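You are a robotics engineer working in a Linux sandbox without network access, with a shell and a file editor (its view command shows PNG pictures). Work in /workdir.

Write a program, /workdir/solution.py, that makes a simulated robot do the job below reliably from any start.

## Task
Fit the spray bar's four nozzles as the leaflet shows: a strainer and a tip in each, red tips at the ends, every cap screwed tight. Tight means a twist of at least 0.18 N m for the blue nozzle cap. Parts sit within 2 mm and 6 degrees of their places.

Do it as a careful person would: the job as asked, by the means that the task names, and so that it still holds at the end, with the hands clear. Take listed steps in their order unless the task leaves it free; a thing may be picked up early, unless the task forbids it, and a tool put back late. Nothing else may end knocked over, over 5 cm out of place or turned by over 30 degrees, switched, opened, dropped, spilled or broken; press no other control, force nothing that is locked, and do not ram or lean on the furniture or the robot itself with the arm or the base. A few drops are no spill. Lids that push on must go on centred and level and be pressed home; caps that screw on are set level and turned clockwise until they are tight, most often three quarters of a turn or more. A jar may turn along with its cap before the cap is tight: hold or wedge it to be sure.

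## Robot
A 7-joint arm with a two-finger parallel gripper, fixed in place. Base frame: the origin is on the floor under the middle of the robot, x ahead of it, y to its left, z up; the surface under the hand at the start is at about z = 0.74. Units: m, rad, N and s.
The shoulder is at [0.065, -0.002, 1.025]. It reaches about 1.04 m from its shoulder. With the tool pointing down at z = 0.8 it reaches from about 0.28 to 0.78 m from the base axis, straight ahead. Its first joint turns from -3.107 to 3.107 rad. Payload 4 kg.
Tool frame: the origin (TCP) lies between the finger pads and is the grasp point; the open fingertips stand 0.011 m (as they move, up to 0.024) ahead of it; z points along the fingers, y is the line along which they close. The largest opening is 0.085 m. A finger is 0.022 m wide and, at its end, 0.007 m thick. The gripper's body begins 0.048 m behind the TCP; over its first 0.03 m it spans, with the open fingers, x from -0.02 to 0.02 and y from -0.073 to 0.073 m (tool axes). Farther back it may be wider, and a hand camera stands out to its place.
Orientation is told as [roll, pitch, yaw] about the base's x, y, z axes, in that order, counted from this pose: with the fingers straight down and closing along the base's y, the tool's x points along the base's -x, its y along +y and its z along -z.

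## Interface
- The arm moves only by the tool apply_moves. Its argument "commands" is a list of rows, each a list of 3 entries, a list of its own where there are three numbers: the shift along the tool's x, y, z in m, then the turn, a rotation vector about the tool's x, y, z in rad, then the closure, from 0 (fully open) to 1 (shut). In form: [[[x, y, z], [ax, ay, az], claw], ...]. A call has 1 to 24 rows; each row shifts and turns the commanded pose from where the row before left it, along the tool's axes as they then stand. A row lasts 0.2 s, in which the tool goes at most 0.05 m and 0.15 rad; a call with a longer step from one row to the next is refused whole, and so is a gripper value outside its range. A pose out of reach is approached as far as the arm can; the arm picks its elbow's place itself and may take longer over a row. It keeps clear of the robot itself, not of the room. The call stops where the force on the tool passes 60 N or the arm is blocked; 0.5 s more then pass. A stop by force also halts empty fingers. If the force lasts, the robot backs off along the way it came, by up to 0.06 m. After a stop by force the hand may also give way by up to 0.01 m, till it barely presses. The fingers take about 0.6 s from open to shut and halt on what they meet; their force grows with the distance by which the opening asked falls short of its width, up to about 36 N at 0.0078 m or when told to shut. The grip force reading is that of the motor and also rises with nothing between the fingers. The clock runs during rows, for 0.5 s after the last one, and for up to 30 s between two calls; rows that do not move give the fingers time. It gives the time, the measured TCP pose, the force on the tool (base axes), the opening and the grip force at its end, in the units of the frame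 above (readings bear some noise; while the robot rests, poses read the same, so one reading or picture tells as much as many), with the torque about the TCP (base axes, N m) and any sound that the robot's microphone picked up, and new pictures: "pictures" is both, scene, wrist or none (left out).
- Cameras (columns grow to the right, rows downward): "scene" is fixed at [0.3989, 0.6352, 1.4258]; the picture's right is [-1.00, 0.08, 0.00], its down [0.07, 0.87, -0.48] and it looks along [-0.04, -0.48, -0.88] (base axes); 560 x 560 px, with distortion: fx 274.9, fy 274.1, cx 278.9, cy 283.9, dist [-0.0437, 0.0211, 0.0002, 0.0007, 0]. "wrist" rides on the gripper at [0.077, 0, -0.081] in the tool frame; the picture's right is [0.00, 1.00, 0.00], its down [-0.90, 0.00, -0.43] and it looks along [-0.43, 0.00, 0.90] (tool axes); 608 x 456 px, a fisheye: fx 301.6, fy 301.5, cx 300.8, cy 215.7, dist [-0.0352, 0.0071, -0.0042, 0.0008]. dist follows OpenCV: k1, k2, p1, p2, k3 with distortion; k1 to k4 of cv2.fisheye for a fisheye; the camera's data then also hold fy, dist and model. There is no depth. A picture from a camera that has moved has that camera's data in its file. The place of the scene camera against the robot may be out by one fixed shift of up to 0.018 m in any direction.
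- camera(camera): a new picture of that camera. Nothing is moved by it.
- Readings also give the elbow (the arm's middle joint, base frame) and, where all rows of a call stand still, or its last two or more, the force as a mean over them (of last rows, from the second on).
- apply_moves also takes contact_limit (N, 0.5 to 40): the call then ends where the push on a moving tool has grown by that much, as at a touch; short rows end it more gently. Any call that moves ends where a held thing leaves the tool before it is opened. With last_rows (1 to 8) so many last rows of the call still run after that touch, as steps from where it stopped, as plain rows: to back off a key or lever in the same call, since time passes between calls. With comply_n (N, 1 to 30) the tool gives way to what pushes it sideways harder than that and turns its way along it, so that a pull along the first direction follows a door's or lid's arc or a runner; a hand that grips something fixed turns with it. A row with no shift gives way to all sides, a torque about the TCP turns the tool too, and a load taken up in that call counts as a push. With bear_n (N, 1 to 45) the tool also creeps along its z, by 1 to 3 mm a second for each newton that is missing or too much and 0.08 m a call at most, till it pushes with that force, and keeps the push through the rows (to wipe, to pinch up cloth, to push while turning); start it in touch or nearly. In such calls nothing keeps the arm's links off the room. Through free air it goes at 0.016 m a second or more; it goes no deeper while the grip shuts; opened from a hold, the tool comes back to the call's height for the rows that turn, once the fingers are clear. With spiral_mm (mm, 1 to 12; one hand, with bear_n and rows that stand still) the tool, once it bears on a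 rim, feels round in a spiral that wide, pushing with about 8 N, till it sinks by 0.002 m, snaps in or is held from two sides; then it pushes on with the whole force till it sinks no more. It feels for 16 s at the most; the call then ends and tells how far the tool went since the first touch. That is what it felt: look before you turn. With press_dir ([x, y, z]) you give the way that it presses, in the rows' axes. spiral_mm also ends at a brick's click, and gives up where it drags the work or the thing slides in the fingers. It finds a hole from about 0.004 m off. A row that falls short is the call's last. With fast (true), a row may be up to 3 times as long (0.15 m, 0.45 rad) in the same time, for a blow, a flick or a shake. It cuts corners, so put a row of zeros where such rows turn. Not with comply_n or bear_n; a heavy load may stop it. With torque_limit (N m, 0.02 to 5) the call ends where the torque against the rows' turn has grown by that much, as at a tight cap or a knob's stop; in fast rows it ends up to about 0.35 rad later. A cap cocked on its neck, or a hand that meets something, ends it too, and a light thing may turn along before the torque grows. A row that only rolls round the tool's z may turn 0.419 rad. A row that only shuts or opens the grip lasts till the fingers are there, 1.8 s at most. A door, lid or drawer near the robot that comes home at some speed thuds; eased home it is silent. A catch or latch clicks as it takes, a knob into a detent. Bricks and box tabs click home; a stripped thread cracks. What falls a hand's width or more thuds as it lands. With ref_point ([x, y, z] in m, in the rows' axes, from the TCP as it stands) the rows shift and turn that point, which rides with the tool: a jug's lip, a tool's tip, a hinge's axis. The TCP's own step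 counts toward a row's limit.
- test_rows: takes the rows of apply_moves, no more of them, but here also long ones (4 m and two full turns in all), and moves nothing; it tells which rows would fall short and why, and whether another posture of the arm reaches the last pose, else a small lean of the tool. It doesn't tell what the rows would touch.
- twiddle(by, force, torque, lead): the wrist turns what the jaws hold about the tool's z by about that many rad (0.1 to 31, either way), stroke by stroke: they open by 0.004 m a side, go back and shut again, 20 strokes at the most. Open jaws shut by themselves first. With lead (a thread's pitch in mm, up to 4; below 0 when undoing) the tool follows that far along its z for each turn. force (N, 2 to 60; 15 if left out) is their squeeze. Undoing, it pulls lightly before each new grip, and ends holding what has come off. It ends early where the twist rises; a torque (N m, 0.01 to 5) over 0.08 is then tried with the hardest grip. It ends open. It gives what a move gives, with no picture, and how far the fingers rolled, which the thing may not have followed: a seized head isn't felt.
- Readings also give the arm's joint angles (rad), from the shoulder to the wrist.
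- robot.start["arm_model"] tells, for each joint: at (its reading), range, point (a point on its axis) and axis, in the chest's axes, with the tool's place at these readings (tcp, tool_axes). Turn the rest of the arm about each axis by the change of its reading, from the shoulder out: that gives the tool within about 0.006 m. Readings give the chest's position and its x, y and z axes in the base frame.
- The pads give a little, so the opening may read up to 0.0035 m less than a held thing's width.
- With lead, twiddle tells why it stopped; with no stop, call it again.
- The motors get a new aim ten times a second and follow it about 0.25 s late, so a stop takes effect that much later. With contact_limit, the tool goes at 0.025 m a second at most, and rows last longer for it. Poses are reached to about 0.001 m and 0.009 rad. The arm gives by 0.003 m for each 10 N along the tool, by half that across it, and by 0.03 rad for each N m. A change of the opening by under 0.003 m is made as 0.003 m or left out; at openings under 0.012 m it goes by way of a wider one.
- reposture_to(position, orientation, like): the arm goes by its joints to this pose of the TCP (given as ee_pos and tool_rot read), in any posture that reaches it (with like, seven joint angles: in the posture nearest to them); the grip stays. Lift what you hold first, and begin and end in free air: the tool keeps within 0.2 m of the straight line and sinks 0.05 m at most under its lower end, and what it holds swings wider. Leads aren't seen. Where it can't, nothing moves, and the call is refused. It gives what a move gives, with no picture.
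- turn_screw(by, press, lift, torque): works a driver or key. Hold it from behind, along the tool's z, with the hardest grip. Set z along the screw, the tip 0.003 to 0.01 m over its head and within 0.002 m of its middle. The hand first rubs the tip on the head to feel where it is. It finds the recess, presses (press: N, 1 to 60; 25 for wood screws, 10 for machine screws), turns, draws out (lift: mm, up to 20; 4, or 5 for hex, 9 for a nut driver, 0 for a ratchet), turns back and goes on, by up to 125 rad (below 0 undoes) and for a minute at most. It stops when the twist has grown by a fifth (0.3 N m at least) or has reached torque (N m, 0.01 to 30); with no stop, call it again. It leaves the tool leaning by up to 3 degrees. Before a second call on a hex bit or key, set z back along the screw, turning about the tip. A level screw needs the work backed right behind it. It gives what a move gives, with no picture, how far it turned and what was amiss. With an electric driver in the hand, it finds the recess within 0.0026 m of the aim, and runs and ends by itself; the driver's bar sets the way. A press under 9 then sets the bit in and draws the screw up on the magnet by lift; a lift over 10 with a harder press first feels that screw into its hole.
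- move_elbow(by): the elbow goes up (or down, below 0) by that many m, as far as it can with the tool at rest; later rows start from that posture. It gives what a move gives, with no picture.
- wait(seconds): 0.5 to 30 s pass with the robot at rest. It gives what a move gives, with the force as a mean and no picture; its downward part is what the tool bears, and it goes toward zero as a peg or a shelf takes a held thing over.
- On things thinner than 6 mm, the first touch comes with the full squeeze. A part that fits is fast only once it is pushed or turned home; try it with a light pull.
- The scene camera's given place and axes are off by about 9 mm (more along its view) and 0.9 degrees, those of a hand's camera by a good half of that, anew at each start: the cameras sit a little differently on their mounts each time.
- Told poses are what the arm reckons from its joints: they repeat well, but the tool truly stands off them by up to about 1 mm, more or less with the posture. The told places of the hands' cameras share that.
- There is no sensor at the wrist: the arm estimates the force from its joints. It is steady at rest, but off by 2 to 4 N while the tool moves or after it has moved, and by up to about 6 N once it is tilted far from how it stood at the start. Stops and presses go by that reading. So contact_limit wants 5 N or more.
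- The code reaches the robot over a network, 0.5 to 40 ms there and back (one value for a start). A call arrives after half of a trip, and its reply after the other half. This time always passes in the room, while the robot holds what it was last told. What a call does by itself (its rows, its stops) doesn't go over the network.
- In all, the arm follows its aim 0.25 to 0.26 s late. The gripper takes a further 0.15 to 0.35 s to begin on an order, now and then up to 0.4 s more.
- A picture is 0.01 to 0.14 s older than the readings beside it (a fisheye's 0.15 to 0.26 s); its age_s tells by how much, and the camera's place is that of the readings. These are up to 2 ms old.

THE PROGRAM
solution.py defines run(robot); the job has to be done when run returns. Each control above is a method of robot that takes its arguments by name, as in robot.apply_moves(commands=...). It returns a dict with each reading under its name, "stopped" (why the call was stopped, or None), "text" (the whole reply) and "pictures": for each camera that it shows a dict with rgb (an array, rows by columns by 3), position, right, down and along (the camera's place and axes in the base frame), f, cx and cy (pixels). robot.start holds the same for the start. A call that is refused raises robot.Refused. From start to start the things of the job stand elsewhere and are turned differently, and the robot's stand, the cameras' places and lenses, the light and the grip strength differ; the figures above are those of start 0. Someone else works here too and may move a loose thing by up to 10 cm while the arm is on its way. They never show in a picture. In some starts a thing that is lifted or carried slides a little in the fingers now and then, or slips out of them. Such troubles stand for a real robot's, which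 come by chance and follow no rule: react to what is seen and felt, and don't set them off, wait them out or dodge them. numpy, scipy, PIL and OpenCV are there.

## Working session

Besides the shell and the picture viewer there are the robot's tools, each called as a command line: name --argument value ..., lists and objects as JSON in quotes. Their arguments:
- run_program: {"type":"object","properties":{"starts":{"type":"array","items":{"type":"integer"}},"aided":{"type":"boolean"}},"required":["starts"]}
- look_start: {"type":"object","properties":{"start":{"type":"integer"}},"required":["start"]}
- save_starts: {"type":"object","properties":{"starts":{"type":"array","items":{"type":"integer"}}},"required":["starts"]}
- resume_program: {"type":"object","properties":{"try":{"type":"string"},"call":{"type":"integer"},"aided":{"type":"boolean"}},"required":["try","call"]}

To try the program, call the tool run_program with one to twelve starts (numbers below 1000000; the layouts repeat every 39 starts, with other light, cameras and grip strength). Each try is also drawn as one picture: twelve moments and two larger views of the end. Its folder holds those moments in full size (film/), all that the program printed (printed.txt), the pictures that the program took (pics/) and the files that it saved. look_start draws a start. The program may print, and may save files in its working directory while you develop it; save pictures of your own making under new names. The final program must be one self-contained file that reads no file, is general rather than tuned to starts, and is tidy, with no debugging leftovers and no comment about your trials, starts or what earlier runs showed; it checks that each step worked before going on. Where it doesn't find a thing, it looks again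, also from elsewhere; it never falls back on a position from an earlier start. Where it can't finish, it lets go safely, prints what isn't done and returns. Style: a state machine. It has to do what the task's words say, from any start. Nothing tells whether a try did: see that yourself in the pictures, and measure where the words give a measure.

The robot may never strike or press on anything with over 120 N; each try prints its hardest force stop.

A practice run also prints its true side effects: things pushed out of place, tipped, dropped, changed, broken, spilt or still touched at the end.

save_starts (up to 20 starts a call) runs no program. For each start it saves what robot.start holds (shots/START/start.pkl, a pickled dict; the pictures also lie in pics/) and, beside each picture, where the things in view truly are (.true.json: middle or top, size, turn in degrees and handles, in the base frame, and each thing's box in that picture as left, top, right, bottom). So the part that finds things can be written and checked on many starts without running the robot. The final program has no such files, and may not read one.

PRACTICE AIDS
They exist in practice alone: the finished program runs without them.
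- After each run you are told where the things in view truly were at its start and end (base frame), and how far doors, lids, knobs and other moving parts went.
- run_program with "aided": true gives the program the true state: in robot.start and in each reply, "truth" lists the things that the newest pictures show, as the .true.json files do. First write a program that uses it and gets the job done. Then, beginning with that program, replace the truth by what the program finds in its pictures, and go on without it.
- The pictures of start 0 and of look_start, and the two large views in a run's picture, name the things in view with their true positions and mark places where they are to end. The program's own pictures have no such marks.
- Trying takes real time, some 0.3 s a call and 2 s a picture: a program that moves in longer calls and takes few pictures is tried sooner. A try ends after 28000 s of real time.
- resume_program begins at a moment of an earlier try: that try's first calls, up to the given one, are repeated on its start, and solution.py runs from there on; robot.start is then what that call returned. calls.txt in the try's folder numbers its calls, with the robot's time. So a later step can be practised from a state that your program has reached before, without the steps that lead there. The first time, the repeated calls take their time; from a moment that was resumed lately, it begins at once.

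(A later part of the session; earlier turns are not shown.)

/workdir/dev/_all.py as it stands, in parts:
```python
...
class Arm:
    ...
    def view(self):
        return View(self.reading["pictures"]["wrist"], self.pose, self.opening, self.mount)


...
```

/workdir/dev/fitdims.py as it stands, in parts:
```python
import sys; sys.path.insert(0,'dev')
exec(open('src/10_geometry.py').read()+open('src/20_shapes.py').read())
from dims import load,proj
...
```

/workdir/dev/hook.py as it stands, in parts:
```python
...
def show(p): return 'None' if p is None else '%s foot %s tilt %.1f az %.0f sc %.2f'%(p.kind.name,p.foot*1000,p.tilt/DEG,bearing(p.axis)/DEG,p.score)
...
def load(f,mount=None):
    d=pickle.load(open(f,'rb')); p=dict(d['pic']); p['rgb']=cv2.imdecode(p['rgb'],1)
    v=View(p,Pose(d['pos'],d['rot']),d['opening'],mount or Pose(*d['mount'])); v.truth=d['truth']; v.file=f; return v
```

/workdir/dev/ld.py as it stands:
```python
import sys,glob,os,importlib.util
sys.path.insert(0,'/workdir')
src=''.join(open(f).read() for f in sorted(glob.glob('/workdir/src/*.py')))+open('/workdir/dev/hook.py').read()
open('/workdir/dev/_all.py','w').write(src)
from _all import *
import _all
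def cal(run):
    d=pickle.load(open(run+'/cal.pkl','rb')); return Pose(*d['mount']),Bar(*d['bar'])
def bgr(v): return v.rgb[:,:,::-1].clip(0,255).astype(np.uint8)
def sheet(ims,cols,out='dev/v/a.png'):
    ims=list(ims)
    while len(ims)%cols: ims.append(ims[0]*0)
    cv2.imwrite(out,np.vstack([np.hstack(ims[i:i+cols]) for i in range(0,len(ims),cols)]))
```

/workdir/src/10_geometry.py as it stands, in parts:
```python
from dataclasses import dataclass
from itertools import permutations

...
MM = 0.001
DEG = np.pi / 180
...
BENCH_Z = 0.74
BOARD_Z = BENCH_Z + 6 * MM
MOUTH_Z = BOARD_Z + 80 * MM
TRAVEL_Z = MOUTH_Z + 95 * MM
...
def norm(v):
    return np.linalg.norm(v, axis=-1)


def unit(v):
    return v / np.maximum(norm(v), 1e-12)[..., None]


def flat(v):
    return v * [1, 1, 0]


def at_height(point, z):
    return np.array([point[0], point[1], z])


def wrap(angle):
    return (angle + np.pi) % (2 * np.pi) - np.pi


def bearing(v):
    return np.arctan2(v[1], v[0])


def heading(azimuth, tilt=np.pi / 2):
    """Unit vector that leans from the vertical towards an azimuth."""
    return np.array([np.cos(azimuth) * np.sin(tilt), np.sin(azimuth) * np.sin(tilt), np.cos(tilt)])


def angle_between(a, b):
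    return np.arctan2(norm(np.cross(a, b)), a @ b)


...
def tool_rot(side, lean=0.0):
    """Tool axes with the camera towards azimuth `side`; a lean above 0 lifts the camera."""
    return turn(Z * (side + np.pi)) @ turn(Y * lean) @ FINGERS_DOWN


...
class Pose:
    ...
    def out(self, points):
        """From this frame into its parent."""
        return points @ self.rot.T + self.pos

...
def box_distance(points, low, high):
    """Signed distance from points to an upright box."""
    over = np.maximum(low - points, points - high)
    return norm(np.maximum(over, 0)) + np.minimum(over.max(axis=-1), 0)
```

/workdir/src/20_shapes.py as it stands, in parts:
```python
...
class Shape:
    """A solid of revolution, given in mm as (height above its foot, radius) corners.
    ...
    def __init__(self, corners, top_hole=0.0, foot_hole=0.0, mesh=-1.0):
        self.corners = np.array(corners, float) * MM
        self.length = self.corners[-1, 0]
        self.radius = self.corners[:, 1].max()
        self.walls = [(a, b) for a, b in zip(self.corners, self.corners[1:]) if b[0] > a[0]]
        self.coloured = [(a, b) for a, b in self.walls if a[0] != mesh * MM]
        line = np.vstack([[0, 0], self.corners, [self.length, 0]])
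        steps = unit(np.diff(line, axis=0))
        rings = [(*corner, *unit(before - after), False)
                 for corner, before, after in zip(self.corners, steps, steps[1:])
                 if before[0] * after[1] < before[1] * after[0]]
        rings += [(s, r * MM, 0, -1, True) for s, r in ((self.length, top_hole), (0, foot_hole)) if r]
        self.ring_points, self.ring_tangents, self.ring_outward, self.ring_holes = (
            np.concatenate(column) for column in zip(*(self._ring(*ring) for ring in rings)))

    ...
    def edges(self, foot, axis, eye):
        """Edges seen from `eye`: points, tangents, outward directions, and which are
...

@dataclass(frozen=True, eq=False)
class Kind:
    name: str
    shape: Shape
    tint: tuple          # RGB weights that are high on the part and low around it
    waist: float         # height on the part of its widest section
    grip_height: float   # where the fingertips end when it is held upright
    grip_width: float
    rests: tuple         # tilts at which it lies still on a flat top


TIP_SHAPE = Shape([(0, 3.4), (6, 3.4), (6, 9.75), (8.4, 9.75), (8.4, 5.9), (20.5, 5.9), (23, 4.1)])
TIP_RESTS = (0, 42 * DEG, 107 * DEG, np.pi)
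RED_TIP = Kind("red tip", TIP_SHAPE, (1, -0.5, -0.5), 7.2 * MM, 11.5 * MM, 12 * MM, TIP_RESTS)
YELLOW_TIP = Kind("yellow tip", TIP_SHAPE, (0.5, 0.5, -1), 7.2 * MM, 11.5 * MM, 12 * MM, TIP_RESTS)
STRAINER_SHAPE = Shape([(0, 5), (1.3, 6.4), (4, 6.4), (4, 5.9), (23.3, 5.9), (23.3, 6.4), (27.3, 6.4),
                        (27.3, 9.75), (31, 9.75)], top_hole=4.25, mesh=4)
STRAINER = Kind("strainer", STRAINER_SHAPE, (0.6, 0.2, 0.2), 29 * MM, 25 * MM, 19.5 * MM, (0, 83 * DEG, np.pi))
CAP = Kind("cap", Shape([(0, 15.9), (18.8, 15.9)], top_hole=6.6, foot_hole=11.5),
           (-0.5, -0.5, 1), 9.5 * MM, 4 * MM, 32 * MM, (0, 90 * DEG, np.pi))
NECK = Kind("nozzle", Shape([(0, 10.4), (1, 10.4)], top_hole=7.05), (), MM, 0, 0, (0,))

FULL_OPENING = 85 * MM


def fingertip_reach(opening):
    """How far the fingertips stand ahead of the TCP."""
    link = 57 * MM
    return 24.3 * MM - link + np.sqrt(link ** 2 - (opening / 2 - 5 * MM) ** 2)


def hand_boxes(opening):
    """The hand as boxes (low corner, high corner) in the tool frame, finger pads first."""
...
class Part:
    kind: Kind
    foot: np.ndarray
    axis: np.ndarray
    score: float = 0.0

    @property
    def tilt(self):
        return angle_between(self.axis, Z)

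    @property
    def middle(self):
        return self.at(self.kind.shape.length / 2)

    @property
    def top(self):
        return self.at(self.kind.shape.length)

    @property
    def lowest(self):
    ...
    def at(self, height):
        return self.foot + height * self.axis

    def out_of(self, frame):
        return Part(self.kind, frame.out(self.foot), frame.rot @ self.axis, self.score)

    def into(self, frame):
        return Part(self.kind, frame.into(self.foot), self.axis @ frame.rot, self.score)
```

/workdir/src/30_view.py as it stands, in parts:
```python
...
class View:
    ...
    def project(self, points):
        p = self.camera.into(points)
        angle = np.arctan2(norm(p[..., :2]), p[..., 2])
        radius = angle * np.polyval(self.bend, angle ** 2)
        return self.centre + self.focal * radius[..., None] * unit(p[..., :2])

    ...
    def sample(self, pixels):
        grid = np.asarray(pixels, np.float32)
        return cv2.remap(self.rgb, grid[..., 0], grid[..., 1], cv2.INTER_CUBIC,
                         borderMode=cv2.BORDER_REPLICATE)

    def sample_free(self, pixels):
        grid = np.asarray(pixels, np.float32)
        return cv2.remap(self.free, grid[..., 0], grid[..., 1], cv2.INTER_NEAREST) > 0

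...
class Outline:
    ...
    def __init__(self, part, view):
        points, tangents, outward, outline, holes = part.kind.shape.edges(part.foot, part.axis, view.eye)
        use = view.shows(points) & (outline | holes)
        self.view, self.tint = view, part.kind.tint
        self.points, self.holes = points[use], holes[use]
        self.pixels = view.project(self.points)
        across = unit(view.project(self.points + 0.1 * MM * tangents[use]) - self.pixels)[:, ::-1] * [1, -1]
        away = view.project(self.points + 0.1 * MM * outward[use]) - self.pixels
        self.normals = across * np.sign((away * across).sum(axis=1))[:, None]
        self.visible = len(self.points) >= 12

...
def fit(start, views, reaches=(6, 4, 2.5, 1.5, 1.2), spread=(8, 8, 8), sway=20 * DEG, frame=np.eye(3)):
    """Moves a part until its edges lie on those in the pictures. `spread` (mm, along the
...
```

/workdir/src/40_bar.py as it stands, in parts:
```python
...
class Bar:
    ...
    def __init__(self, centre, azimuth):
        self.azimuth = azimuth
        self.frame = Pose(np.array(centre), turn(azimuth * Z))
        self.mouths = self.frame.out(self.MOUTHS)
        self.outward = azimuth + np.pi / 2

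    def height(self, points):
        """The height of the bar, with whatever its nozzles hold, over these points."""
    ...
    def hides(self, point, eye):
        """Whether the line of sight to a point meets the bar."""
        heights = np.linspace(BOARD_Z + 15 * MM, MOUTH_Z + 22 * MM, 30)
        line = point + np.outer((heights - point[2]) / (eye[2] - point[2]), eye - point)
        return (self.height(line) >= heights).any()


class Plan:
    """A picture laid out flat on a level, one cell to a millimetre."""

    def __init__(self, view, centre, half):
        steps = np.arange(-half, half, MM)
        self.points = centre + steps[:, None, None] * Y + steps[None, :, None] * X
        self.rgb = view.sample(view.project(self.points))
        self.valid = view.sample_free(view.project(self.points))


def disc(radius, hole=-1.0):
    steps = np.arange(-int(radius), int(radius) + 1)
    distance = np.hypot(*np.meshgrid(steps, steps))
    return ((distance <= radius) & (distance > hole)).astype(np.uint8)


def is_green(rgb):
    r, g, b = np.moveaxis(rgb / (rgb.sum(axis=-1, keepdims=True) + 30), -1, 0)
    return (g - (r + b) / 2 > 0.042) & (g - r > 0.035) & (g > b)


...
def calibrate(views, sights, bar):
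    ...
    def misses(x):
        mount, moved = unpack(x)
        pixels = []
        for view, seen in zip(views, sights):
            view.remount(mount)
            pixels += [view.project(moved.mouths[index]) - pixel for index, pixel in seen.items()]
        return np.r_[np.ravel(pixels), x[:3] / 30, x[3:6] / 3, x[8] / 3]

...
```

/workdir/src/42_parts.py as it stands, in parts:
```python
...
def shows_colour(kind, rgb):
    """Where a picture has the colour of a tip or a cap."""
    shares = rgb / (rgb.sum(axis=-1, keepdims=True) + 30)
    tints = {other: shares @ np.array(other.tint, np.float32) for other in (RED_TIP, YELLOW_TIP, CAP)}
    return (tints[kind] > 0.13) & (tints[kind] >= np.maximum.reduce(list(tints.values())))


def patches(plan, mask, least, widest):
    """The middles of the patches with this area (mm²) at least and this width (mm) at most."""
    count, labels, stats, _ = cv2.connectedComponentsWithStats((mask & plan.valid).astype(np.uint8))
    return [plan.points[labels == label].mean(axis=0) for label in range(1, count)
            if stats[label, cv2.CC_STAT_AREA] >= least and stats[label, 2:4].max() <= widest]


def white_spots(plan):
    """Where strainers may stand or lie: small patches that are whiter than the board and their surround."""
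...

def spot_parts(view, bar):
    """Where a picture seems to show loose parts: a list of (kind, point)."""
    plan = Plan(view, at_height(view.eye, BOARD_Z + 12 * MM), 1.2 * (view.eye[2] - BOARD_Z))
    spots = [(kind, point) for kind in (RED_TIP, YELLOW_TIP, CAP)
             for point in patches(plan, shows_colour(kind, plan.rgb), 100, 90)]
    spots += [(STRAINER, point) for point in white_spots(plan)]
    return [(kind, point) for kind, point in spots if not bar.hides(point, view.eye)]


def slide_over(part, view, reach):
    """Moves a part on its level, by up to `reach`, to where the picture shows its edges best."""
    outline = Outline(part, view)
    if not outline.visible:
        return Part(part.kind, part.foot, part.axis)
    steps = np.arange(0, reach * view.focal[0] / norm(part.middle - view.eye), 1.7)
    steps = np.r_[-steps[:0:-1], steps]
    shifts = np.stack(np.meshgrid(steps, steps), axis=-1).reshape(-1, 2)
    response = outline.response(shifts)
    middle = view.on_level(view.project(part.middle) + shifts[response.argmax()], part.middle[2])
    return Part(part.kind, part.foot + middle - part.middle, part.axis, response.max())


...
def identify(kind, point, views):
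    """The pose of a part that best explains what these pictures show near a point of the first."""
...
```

View /workdir/dev/v/a.png

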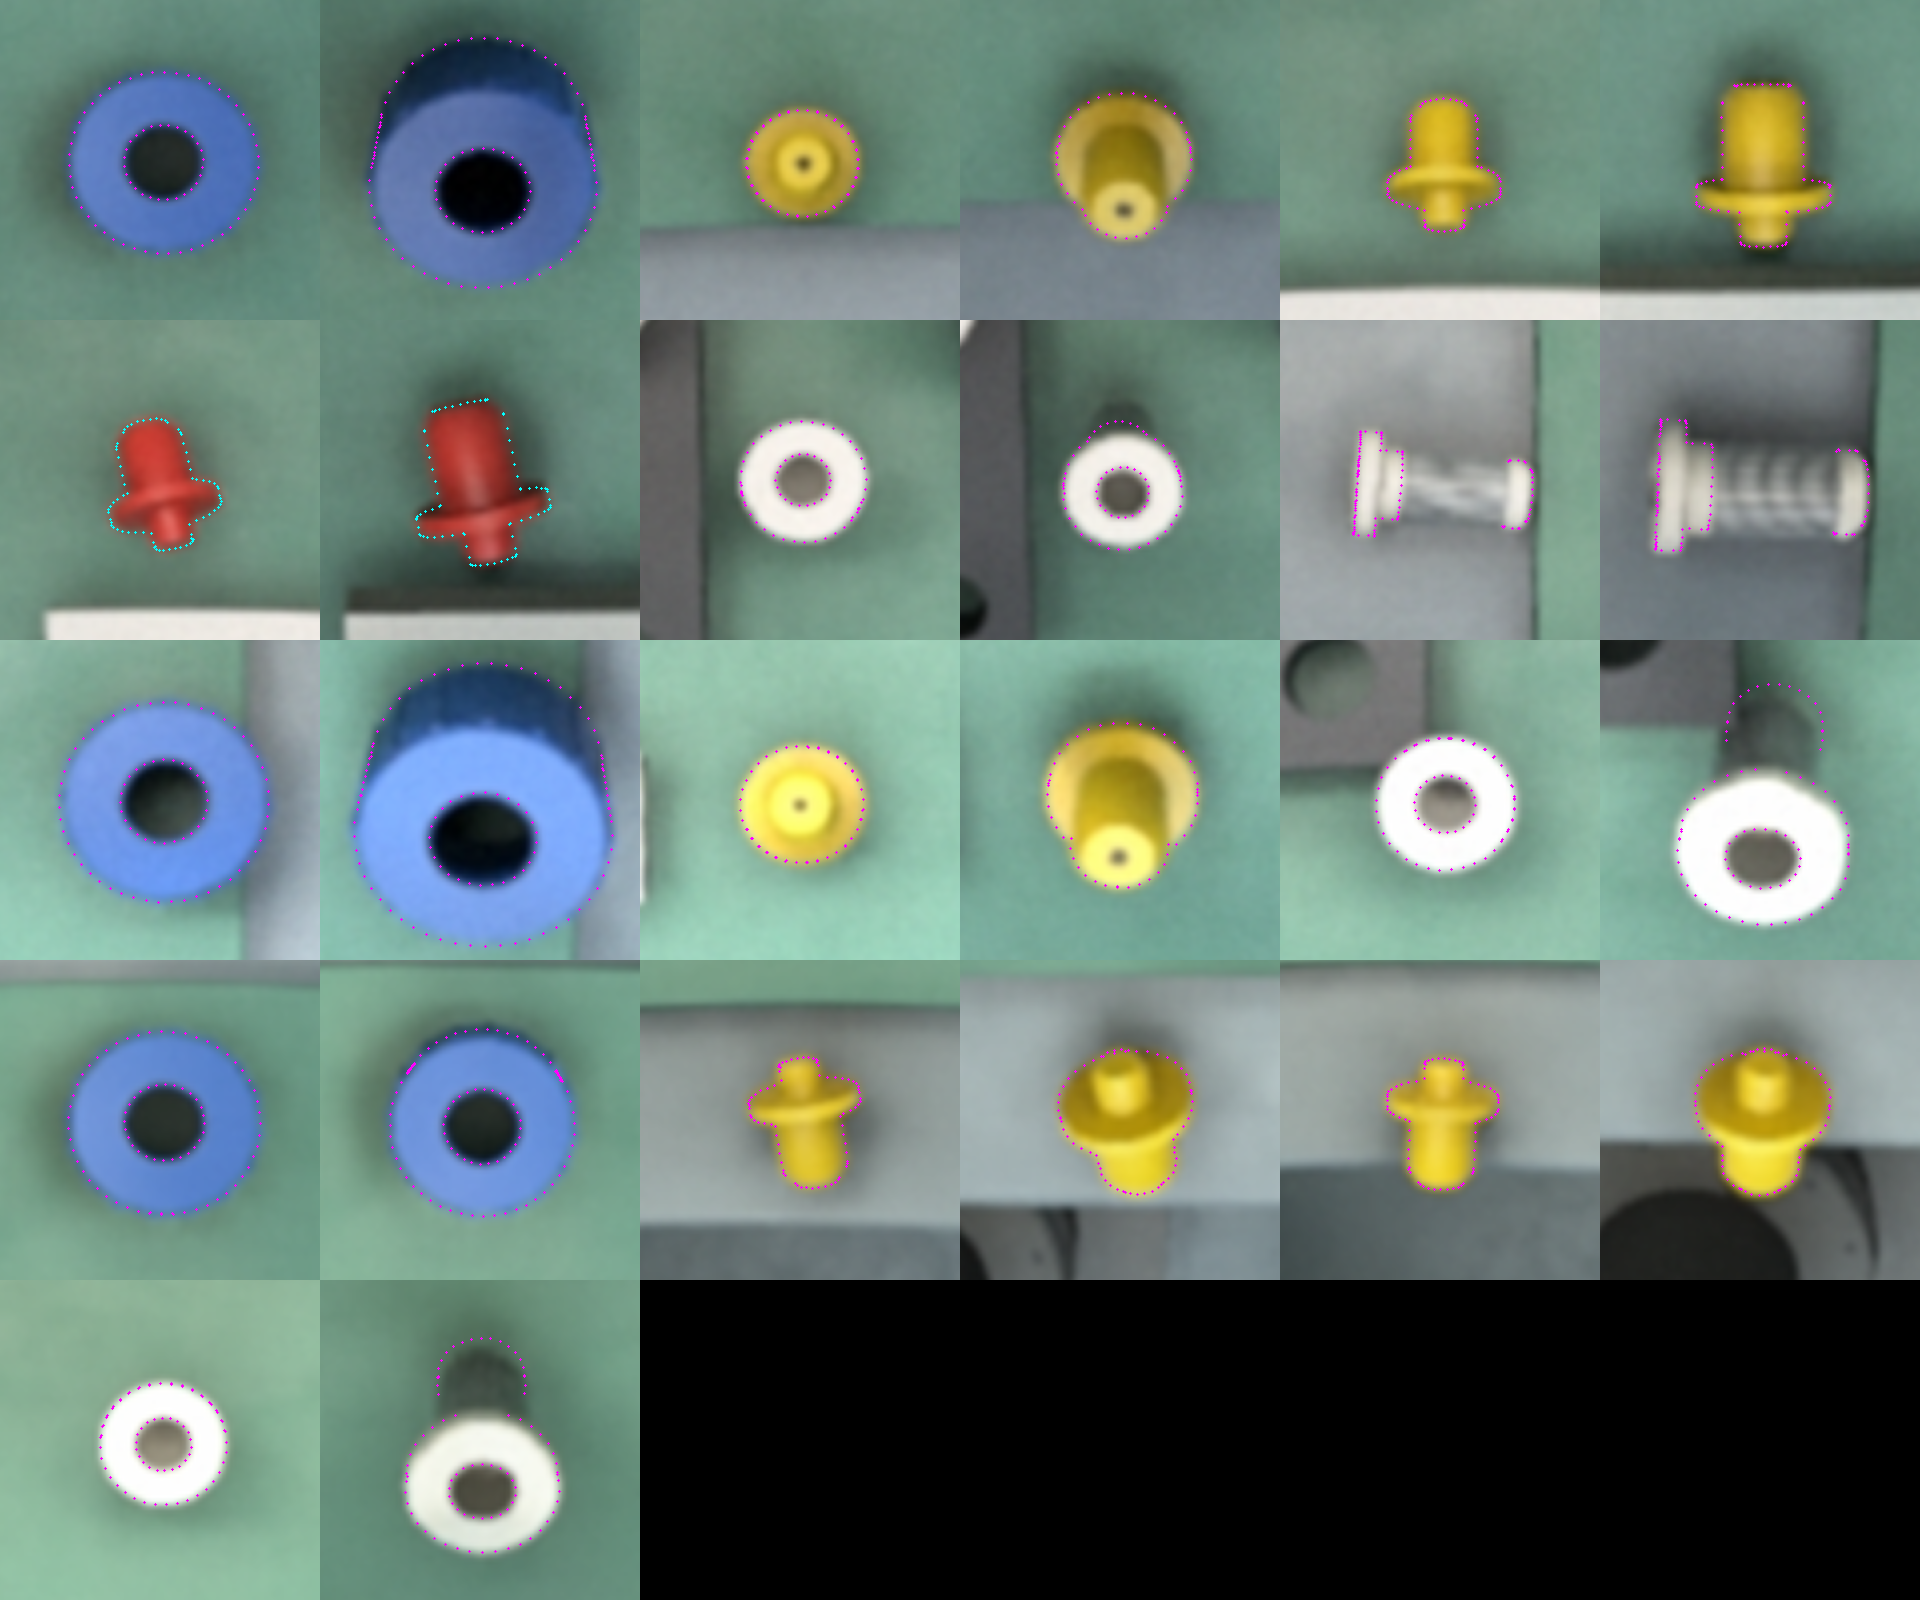

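```bash
cd /workdir; python - <<'E'
s=open('src/20_shapes.py').read()
s=s.replace("line = np.vstack([[0, 0], self.corners, [self.length, 0]])","line = np.vstack([[self.corners[0, 0], 0], self.corners, [self.length, 0]])")
a=s.index('@dataclass(frozen'); b=s.index('FULL_OPENING =')
s=s[:a]+'''@dataclass(frozen=True, eq=False)
class Kind:
    name: str
    shape: Shape
    tint: tuple = ()        # RGB weights that are high on the part and low around it
    waist: float = 0.0      # height on the part of its widest section
    pinch: float = 0.0      # height at which it is gripped when it stands
    width: float = 0.0      # its width there
    seat: float = 0.0       # height of its foot over the nozzle's mouth once it is put in
    entry: float = 0.0      # the same where it can first touch on its way in
    rests: tuple = (0,)     # tilts at which it lies still on a flat top
    plumb: float = 0.0      # a tilt seen as less than this means that it stands
    face: Shape = None      # what is lit of it when it stands, if not all


TIP = dict(shape=Shape([(0, 3.4), (6, 3.4), (6, 9.75), (8.4, 9.75), (8.4, 5.9), (20.5, 5.9), (23, 4.1)]),
           waist=7.2 * MM, pinch=16 * MM, width=11.8 * MM, seat=-2.3 * MM, entry=3.7 * MM,
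           rests=(0, 42 * DEG, 107 * DEG, np.pi), plumb=12 * DEG)
RED_TIP = Kind("red tip", tint=(1, -0.5, -0.5), **TIP)
YELLOW_TIP = Kind("yellow tip", tint=(0.5, 0.5, -1), **TIP)
STRAINER = Kind("strainer", Shape([(0, 5), (1.3, 6.4), (4, 6.4), (4, 5.9), (23.3, 5.9), (23.3, 6.4), (27.3, 6.4),
                                   (27.3, 9.75), (31, 9.75)], top_hole=4.25, mesh=4),
                tint=(0.6, 0.2, 0.2), waist=29 * MM, pinch=29.5 * MM, width=19.3 * MM, seat=-27.3 * MM,
                rests=(0, 83 * DEG, np.pi), plumb=22 * DEG, face=Shape([(30.6, 9.6), (31, 9.6)], top_hole=4.25))
CAP = Kind("cap", Shape([(0, 15.9), (18.8, 15.9)], top_hole=6.6, foot_hole=11.5),
           tint=(-0.5, -0.5, 1), waist=9.5 * MM, pinch=10.5 * MM, width=31.7 * MM, seat=-6 * MM, entry=7 * MM,
           rests=(0, 90 * DEG, np.pi), plumb=6 * DEG)
NECK = Kind("nozzle", Shape([(0, 10.4), (1, 10.4)], top_hole=7.05))

'''+s[b:]
s=s.replace('''    @property
    def middle(self):''','''    @property
    def stands(self):
        return self.tilt < self.kind.plumb

    @property
    def middle(self):''')
s=s.replace('''    def out_of(self''','''    def upright(self):
        return Part(self.kind, self.at(self.kind.waist) - self.kind.waist * Z, Z, self.score)

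    def out_of(self''')
open('src/20_shapes.py','w').write(s)

s=open('src/30_view.py').read()
s=s.replace('''        points, tangents, outward, outline, holes = part.kind.shape.edges(''','''        shape = part.kind.face if part.kind.face and part.stands else part.kind.shape
        points, tangents, outward, outline, holes = shape.edges(''')
open('src/30_view.py','w').write(s)

s=open('src/40_bar.py').read()
s=s.replace('''        self.outward = azimuth + np.pi / 2
''','''        self.outward = azimuth + np.pi / 2
        self.board_z = centre[2] - (MOUTH_Z - BOARD_Z)
''')
s=s.replace('''    """A picture laid out flat on a level, one cell to a millimetre."""

    def __init__(self, view, centre, half):
        steps = np.arange(-half, half, MM)''','''    """A picture laid out flat on a level."""

    def __init__(self, view, centre, half, cell=MM):
        steps = np.arange(-half, half, cell)''')
s=s.replace('''        self.rgb = view.sample(view.project(self.points))
        self.valid = view.sample_free(view.project(self.points))''','''        pixels = view.project(self.points)
        self.rgb, self.valid = view.sample(pixels), view.sample_free(pixels)''')
s=s.replace("x[8] / 3]","x[8] / 1.5]")
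open('src/40_bar.py','w').write(s)

s=open('src/42_parts.py').read()
a=s.index('def spot_parts'); b=s.index('def slide_over')
s=s[:a]+s[b:]+'''

def spot_parts(view, bar, kinds):
    """The loose parts of these kinds that a picture shows, roughly placed."""
    plan = Plan(view, at_height(view.eye, BOARD_Z + 12 * MM), 1.2 * (view.eye[2] - BOARD_Z))
    parts = []
    for kind in kinds:
        points = white_spots(plan) if kind is STRAINER else patches(plan, shows_colour(kind, plan.rgb), 100, 90)
        for point in points:
            if bar.hides(point, view.eye):
                continue
            part = identify(kind, point, [view]) if kind is STRAINER else Part(kind, point - 12 * MM * Z, Z, 1.0)
            if part.score > 0.5:
                parts.append(part)
    return parts
'''
open('src/42_parts.py','w').write(s)
E
cat > src/45_plan.py <<'E'


# ---------------------------------------------------------------- planning

class Reach:
    """Which tool poses the arm takes with its elbow up and some play left in each joint."""

    def __init__(self, start):
        model = start["arm_model"]
        chest = Pose(np.array(start["chest position"]), np.array(start["chest axes"]).T)
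        self.shoulder, elbow, wrist = chest.out(np.array(model["point"]))[1:6:2]
        self.upper, self.fore = norm(elbow - self.shoulder), norm(wrist - elbow)
        self.hand = norm(chest.out(np.array(model["tcp"])) - wrist)
        self.elbow_limit, self.wrist_limit = model["range"][3][1], model["range"][5][1]

    def allows(self, pose):
        span = pose.pos - self.hand * pose.rot[:, 2] - self.shoulder
        bend = np.arccos(np.clip((span @ span - self.upper ** 2 - self.fore ** 2) / (2 * self.upper * self.fore), -1, 1))
        dip = np.arctan2(self.upper * np.sin(bend), self.fore + self.upper * np.cos(bend))
        forearm = heading(bearing(span), angle_between(span, Z) + dip)
        return (0.5 < bend < self.elbow_limit - 0.06 and abs(pose.twist) < 2.3 and norm(flat(span)) > 0.12
                and 0.3 < angle_between(forearm, pose.rot[:, 2]) < self.wrist_limit - 0.12)

    def allows_from_above(self, pose):
        return self.allows(pose) and self.allows(Pose(at_height(pose.pos, max(pose.pos[2], TRAVEL_Z)), pose.rot))


def tall_things(view, bar):
    """Points on the large things, such as the leaflet, that stand behind the bar."""
    cell = 6 * MM
    plan = Plan(view, at_height(bar.frame.pos, BENCH_Z), 0.6, cell)
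    behind = plan.valid & (bar.frame.into(plan.points)[..., 1] > 60 * MM) & ~is_green(plan.rgb)
    warmth = (plan.rgb[..., 0] - plan.rgb[..., 2]) / (plan.rgb.sum(axis=2) + 30)
    paper = behind & (warmth > np.percentile(warmth[behind], 15) + 0.025)
    paper = cv2.morphologyEx(cv2.morphologyEx(paper.astype(np.uint8), cv2.MORPH_CLOSE, disc(3)), cv2.MORPH_OPEN, disc(4))
    height = np.minimum(3.5 * cell * cv2.distanceTransform(paper | ~plan.valid, cv2.DIST_L2, 3), 0.27)
    return (plan.points + height[..., None] * Z)[paper > 0]


def clearance(obstacles, pose, opening):
    """How far the hand stays from these points."""
    local = pose.into(obstacles)
    local = local[(np.abs(local[:, :2]) < 0.13).all(axis=1) & (local[:, 2] < 50 * MM)]
    boxes = hand_boxes(opening)
    return box_distance(local[:, None], boxes[:, 0], boxes[:, 1]).min(initial=25 * MM)


def lowest_of_hand(pose, opening):
    boxes = hand_boxes(opening)
    return pose.pos[2] + np.minimum(boxes[:, 0] * pose.rot[2], boxes[:, 1] * pose.rot[2]).sum(axis=1).min()


def bar_points(bar):
    steps = np.arange(-0.2, 0.2, 4 * MM)
    points = bar.frame.out(steps[:, None, None] * X + steps[None, :, None] * Y).reshape(-1, 3)
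    points[:, 2] = bar.height(points)
    return points[points[:, 2] > 0]


class Surround:
    """What stands around a loose part, and where the board near it is bare."""
    CELL = 2 * MM

    def __init__(self, part, views, others, bar, fixed):
        plans = [Plan(view, at_height(part.middle, BOARD_Z), 0.4, self.CELL) for view in views]
        points = plans[0].points
        green = np.any([is_green(plan.rgb) & plan.valid for plan in plans], axis=0).astype(np.uint8)
        board = np.zeros_like(green)
        wide = cv2.findNonZero(cv2.morphologyEx(green, cv2.MORPH_OPEN, disc(8)))
        if wide is not None:
            cv2.fillConvexPoly(board, cv2.convexHull(wide), 1)
        fittings = cv2.erode(board, disc(3)) > cv2.dilate(green, disc(1))
        points[..., 2] = bar.board_z + np.select([fittings, board > 0], [12 * MM, 0], BENCH_Z - BOARD_Z)
        along = np.clip((points - part.foot) @ part.axis, 0, part.kind.shape.length)
        own = norm(flat(points - part.foot - along[..., None] * part.axis)) < part.kind.shape.radius + 3 * MM
        points[own, 2] = np.minimum(points[own, 2], bar.board_z)
        for other in others:
            shape = other.kind.shape
            if norm(flat(other.middle - part.middle)) > 12 * MM:
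                near = norm(flat(points - other.middle)) < max(shape.radius, 0.42 * shape.length) + 2 * MM
                points[near, 2] = bar.board_z + shape.length + 2 * MM
        self.points, self.fixed, self.board_z = points, fixed, bar.board_z
        self.bare = self.CELL * cv2.distanceTransform((green | own) & board, cv2.DIST_L2, 3)

    def obstacles(self, centre, floor):
        """The points over a floor that matter near a place: all close by, fewer farther off."""
        fine, coarse = self.points.reshape(-1, 3), self.points[::3, ::3].reshape(-1, 3)
        points = np.vstack([fine[norm(flat(fine - centre)) < 35 * MM], coarse, self.fixed])
        return points[(points[:, 2] > floor + 2.5 * MM) & (norm(flat(points - centre)) < 0.3)]

    def bare_spots(self):
        """Places on the board with room all round, the roomiest first."""
        spots = []
        points, bare = self.points[::5, ::5].reshape(-1, 3), self.bare[::5, ::5].ravel()
        for index in np.argsort(-bare)[:np.sum(bare > 24 * MM)]:
            if all(norm(points[index] - spot) > 45 * MM for spot in spots):
                spots.append(points[index])
        return spots[:16]


@dataclass
class Grasp:
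    """A way to hold a part; with a landing, the pose in which it is to be set down again."""
    side: float
    lean: float
    height: float           # of the pinched place on the part
    width: float
    shift: float = 0.0      # of the pads along their width
    spare: float = 14 * MM  # by which the fingers are opened wider than the part
    landing: Pose = None

    DEPTH = 4.5 * MM        # by which the fingertips pass the pinched place

    @property
    def opening(self):
        return self.width + self.spare

    def pose(self, part):
        rot = tool_rot(self.side, self.lean)
        return Pose(part.at(self.height) + rot @ [self.shift, 0, self.DEPTH - fingertip_reach(self.width)], rot)

    def room(self, pose, obstacles, floor):
        """The hand's clearance at a pose; below zero if it would touch the floor."""
        if lowest_of_hand(pose, self.width) < floor + 0.8 * MM:
            return -1.0
        return min(clearance(obstacles, pose, self.opening),
                   clearance(obstacles, pose, self.width + self.spare / 3) + 2 * MM)


SIDES = np.arange(0, 360, 15) * DEG


def plan_upright_grasp(part, surround, reach, shunned):
    """The roomiest grasp on a standing part, with the hand as upright as the arm allows."""
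    kind, obstacles = part.kind, surround.obstacles(part.middle, part.lowest)
    best, merit = None, 0.0
    for lean, spare, side in product(np.array([0, 12, -12, 22, -22, 32, 42]) * DEG, (14 * MM, 8 * MM), SIDES):
        grasp = Grasp(side, lean, kind.pinch, kind.width, 5 * MM * np.sin(lean), spare)
        pose = grasp.pose(part)
        cost = 0.2 * MM * abs(lean) / DEG + 0.4 * MM * abs(pose.twist) + 4 * MM * (spare < 10 * MM) + shunned(grasp)
        if 9 * MM - cost > merit or best is None:
            room = grasp.room(pose, obstacles, part.lowest) if reach.allows_from_above(pose) else -1.0
            if room > 0 and (best is None or min(room, 9 * MM) - cost > merit):
                best, merit = grasp, min(room, 9 * MM) - cost
    return best


def plan_landing(part, grasp, lean, surround, reach):
    """A pose with this lean in which the hand can set a part down on the bare board."""
    held = part.into(grasp.pose(part))
    for spot in surround.bare_spots():
        if not all(reach.allows_from_above(Pose(spot + step * unit(flat(spot)), tool_rot(bearing(spot))))
                   for step in (-40 * MM, 40 * MM)):
            continue
        obstacles = None
        for side in sorted(SIDES, key=lambda side: abs(wrap(side - bearing(spot)))):
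            carried = held.out_of(Pose(np.zeros(3), tool_rot(side, lean)))
            pose = Pose(at_height(spot - carried.middle, surround.board_z - carried.lowest), tool_rot(side, lean))
            if lowest_of_hand(pose, grasp.width) < surround.board_z - 0.2 * MM:
                return None
            if reach.allows_from_above(pose):
                obstacles = surround.obstacles(spot, surround.board_z) if obstacles is None else obstacles
                if clearance(obstacles, pose, grasp.opening) > 7 * MM:
                    return pose
    return None


def plan_righting(part, surround, reach, shunned):
    """A grasp on a tilted part and a landing that leave it nearer to standing,
    or else merely move it to where there is room for that."""
    kind, obstacles = part.kind, surround.obstacles(part.middle, part.lowest)
    aims = [rest for rest in kind.rests if rest < part.tilt - kind.plumb / 2]
    azimuths = [bearing(part.axis)] if np.sin(part.tilt) > np.sin(kind.plumb) else SIDES[:12:3]
    options = []
    for azimuth, way, lean, shift, spare in product(azimuths, (1, -1), np.arange(-35, 51, 5) * DEG,
                                                    np.array([-5, -2.5, 0, 2.5, 5]) * MM, (14 * MM, 8 * MM)):
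        grasp = Grasp(azimuth + (way < 0) * np.pi, lean, kind.waist, 2 * kind.shape.radius, shift, spare)
        cost = abs(lean) + 60 * abs(shift) + 0.5 * (spare < 10 * MM) + 200 * shunned(grasp)
        for aim in aims + [part.tilt]:
            new_lean = lean + way * (part.tilt - aim)
            if -42 * DEG < new_lean < 66 * DEG:
                options.append((cost + 0.5 * new_lean ** 2 + 4 * aim, grasp, new_lean))
    for least in (3 * MM, 0.3 * MM):
        for _, grasp, new_lean in sorted(options, key=lambda option: option[0]):
            pose = grasp.pose(part)
            if reach.allows_from_above(pose) and grasp.room(pose, obstacles, part.lowest) > least:
                grasp.landing = plan_landing(part, grasp, new_lean, surround, reach)
                if grasp.landing:
                    return grasp
    return None
E
python - <<'E'
s=open('src/10_geometry.py').read()
s=s.replace('import permutations','import permutations, product')
open('src/10_geometry.py','w').write(s)
E
cat > dev/t_plan.py <<'E'
import sys,time; sys.path.insert(0,'dev')
from ld import *
ims=[]
KINDS=(STRAINER,RED_TIP,YELLOW_TIP,CAP)
for s in (5,29,13):
    mount,bar=cal(f'runs/010_start{s}'); reach=Reach(pickle.load(open(f'shots/{s}/start.pkl','rb')))
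    S=[load(f) for f in sorted(glob.glob(f'runs/010_start{s}/v*survey.pkl'))]
    over=load(glob.glob(f'runs/010_start{s}/v*over.pkl')[0],mount)
    tall=tall_things(over,bar); fixed=np.vstack([tall,bar_points(bar)]); L=bar.frame.into(tall); print(len(tall),len(fixed))
    im=bgr(over).copy()
    for p in over.project(tall*[1,1,0]+[0,0,.74])[::3]: cv2.circle(im,p.astype(int).tolist(),1,(255,0,255),-1)
    ims.append(im)
    for i in range(12):
        A,B=[load(glob.glob(f'runs/010_start{s}/v*_{t}{i}.pkl')[0]) for t in 'AB']; t0=time.time()
        c=A.tool.pos+.077*A.tool.rot[:,0]; others=spot_parts(A,bar,KINDS if i>7 else KINDS[1:]); p=min(others,key=lambda x:norm(flat(x.middle-c)))
        q=identify(p.kind,p.middle,[A,B]); t1=time.time()
        sur=Surround(q,[A,B,S[2-i//4]],others,bar,fixed); t2=time.time()
        if q.stands: q=fit(q.upright(),[A,B],(2,1.2,1.2),sway=1e-4); g=plan_upright_grasp(q,sur,reach,lambda g:0)
        else: g=plan_righting(q,sur,reach,lambda g:0)
        if g is None: print(s,i,show(q),'NO PLAN'); continue
        print(s,i,show(q),'| side %.0f lean %.0f shift %.1f spare %.0f room %.1f'%(wrap(g.side-bar.outward)/DEG,g.lean/DEG,g.shift*1e3,g.spare*1e3,1e3*g.room(g.pose(q),sur.obstacles(q.middle,q.lowest),q.lowest)),'%.1f %.1f %.1f'%(t1-t0,t2-t1,time.time()-t2))
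        if g.landing:
            h=q.into(g.pose(q)).out_of(g.landing); print('     landing',bar.frame.into(h.middle)*1e3,show(h),'tool z',g.landing.rot[:,2]@bar.frame.rot,'cam up',g.landing.rot[2,0])
            if len(ims)%3: ims.append(cv2.resize(cv2.applyColorMap(np.clip((sur.points[::-1,:,2]-.738)*6000,0,255).astype(np.uint8),cv2.COLORMAP_JET),(608,456)))
    while len(ims)%3: ims.append(im*0)
sheet(ims,3)
E
python dev/t_plan.py
```

```text
1460 3286
5 0 cap foot [741.27 200.89 745.64] tilt 0.0 az 35 sc 0.94 | side -31 lean 12 shift 1.0 spare 14 room 11.0 0.2 0.1 0.1
5 1 cap foot [661.98 122.95 745.81] tilt 0.0 az 84 sc 0.89 | side -31 lean 0 shift 0.0 spare 14 room 23.8 0.2 0.1 0.1
5 2 cap foot [701.05 254.28 745.5 ] tilt 0.0 az -68 sc 0.93 | side -46 lean 12 shift 1.0 spare 14 room 10.4 0.2 0.1 0.1
5 3 cap foot [624.32 191.98 745.7 ] tilt 0.0 az 29 sc 0.93 | side -1 lean 0 shift 0.0 spare 14 room 12.1 0.2 0.1 0.1
5 4 yellow tip foot [410.13 204.79 746.3 ] tilt 0.0 az 67 sc 0.96 | side -16 lean 0 shift 0.0 spare 14 room 25.0 0.3 0.1 0.1
5 5 yellow tip foot [415.64 336.24 759.19] tilt 110.3 az 46 sc 0.78 | side 0 lean 5 shift 0.0 spare 14 room 3.3 0.3 0.1 0.4
     landing [ 192.31 -128.99  -71.35] yellow tip foot [532.76 161.16 759.18] tilt 110.3 az 15 sc 0.78 tool z [ 0.04  0.08 -1.  ] cam up 0.08715574274765818
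5 6 red tip foot [373.15 379.16 759.29] tilt 110.4 az 58 sc 0.82 | side 13 lean 5 shift 0.0 spare 14 room 4.3 0.3 0.1 0.3
     landing [ 186.11 -128.93  -71.33] red tip foot [528.39 165.55 759.22] tilt 110.4 az 15 sc 0.82 tool z [ 0.04  0.08 -1.  ] cam up 0.08715574274765818
5 7 red tip foot [263.75 368.19 746.52] tilt 0.0 az 7 sc 0.95 | side 14 lean 0 shift 0.0 spare 14 room 25.0 0.3 0.1 0.1
5 8 strainer foot [314.97 509.05 747.56] tilt 0.0 az 54 sc 0.92 | side -1 lean 0 shift 0.0 spare 14 room 8.6 1.5 0.1 0.1
5 9 strainer foot [314.43 555.55 746.73] tilt 0.0 az 46 sc 0.90 | side 59 lean 0 shift 0.0 spare 14 room 14.0 1.4 0.1 0.1
5 10 strainer foot [229.72 547.31 746.5 ] tilt 0.0 az 44 sc 0.93 | side 14 lean 0 shift 0.0 spare 14 room 14.0 1.0 0.1 0.1
5 11 strainer foot [242.68 633.95 747.26] tilt 86.5 az 131 sc 0.78 | side 85 lean 0 shift 0.0 spare 14 room 17.7 1.6 0.1 0.1
     landing [-162.73 -110.77  -70.99] strainer foot [294.82 412.25 754.6 ] tilt 86.5 az 60 sc 0.78 tool z [ 0.  0. -1.] cam up 0.0
1551 3369
29 0 cap foot [632.04  47.51 746.74] tilt 0.0 az 83 sc 0.84 | side -44 lean 0 shift 0.0 spare 14 room 25.0 0.3 0.1 0.1
29 1 cap foot [613.95 135.45 746.5 ] tilt 0.0 az 46 sc 0.84 | side -29 lean 0 shift 0.0 spare 14 room 10.9 0.3 0.1 0.1
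29 2 cap foot [665.73 224.41 746.42] tilt 0.0 az -4 sc 0.89 | side -29 lean 0 shift 0.0 spare 14 room 25.0 0.3 0.1 0.1
29 3 cap foot [534.24 144.88 746.52] tilt 0.0 az -41 sc 0.82 | side -29 lean 0 shift 0.0 spare 14 room 15.6 0.3 0.2 0.1
29 4 yellow tip foot [459.04 169.81 747.18] tilt 0.0 az 120 sc 0.93 | side -59 lean 0 shift 0.0 spare 14 room 10.6 0.4 0.2 0.1
29 5 yellow tip foot [346.58 193.11 747.45] tilt 0.0 az 146 sc 0.95 | side -14 lean 0 shift 0.0 spare 14 room 25.0 0.4 0.1 0.1
29 6 red tip foot [321.85 265.26 747.46] tilt 0.0 az 82 sc 0.94 | side 1 lean 0 shift 0.0 spare 14 room 7.5 0.4 0.1 0.1
29 7 red tip foot [294.08 293.95 747.34] tilt 0.0 az 114 sc 0.92 | side 1 lean 0 shift 0.0 spare 14 room 7.6 0.4 0.1 0.1
29 8 strainer foot [227.87 439.58 747.3 ] tilt 0.0 az 17 sc 0.82 | side 16 lean 0 shift 0.0 spare 14 room 14.8 1.1 0.2 0.1
29 9 strainer foot [277.5  513.41 747.89] tilt 0.0 az 11 sc 0.74 | side 16 lean 0 shift 0.0 spare 14 room 8.9 1.7 0.2 0.1
29 10 strainer foot [251.71 631.01 746.83] tilt 0.0 az 98 sc 0.81 | side 31 lean 0 shift 0.0 spare 14 room 25.0 1.4 0.1 0.1
29 11 strainer foot [173.16 598.87 741.2 ] tilt 0.0 az 23 sc 0.68 | side 31 lean 0 shift 0.0 spare 14 room 20.7 1.5 0.1 0.1
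2526 4353
13 0 cap foot [747.61 253.43 746.05] tilt 0.0 az -31 sc 0.89 | side -31 lean 12 shift 1.0 spare 14 room 25.0 0.2 0.1 0.1
13 1 cap foot [629.37 208.86 746.98] tilt 0.0 az 105 sc 0.85 | side -31 lean 0 shift 0.0 spare 14 room 19.4 0.2 0.1 0.1
13 2 cap foot [677.44 284.63 746.79] tilt 0.0 az 58 sc 0.90 | side -61 lean 0 shift 0.0 spare 14 room 20.4 0.3 0.1 0.1
13 3 cap foot [578.8  258.6  746.72] tilt 0.0 az 93 sc 0.84 | side -16 lean 0 shift 0.0 spare 14 room 16.9 0.2 0.1 0.1
13 4 yellow tip foot [458.19 199.71 752.15] tilt 108.2 az -125 sc 0.88 | side 9 lean 0 shift -2.5 spare 14 room 4.7 0.4 0.1 0.4
     landing [-163.4  -143.91  -71.58] yellow tip foot [287.38 480.23 759.47] tilt 108.2 az -120 sc 0.88 tool z [ 0.  0. -1.] cam up 0.0
13 5 yellow tip foot [353.14 289.1  753.04] tilt 107.6 az -135 sc 0.90 | side -1 lean 0 shift 0.0 spare 14 room 14.5 0.4 0.1 0.1
     landing [-168.58 -148.01  -71.65] yellow tip foot [280.81 480.9  759.3 ] tilt 107.6 az -120 sc 0.90 tool z [ 0.  0. -1.] cam up 0.0
13 6 red tip foot [394.01 395.43 749.33] tilt 0.0 az -32 sc 0.89 | side 89 lean 0 shift 0.0 spare 14 room 2.6 0.3 0.1 0.5
13 7 red tip foot [339.03 362.51 747.36] tilt 0.0 az -40 sc 0.92 | side -1 lean 0 shift 0.0 spare 14 room 25.0 0.3 0.1 0.1
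13 8 strainer foot [316.03 519.84 747.4 ] tilt 0.0 az 33 sc 0.91 | side 14 lean 0 shift 0.0 spare 14 room 24.3 1.0 0.1 0.1
13 9 strainer foot [316.48 623.73 747.82] tilt 0.0 az 47 sc 0.87 | side -1 lean 0 shift 0.0 spare 14 room 9.3 2.4 0.2 0.1
13 10 strainer foot [231.67 615.17 747.27] tilt 0.0 az 53 sc 0.89 | side 29 lean 0 shift 0.0 spare 14 room 13.8 2.0 0.1 0.1
13 11 strainer foot [247.65 679.11 747.42] tilt 0.0 az 67 sc 0.87 | side 29 lean 12 shift 1.0 spare 14 room 12.0 1.4 0.1 0.1
```

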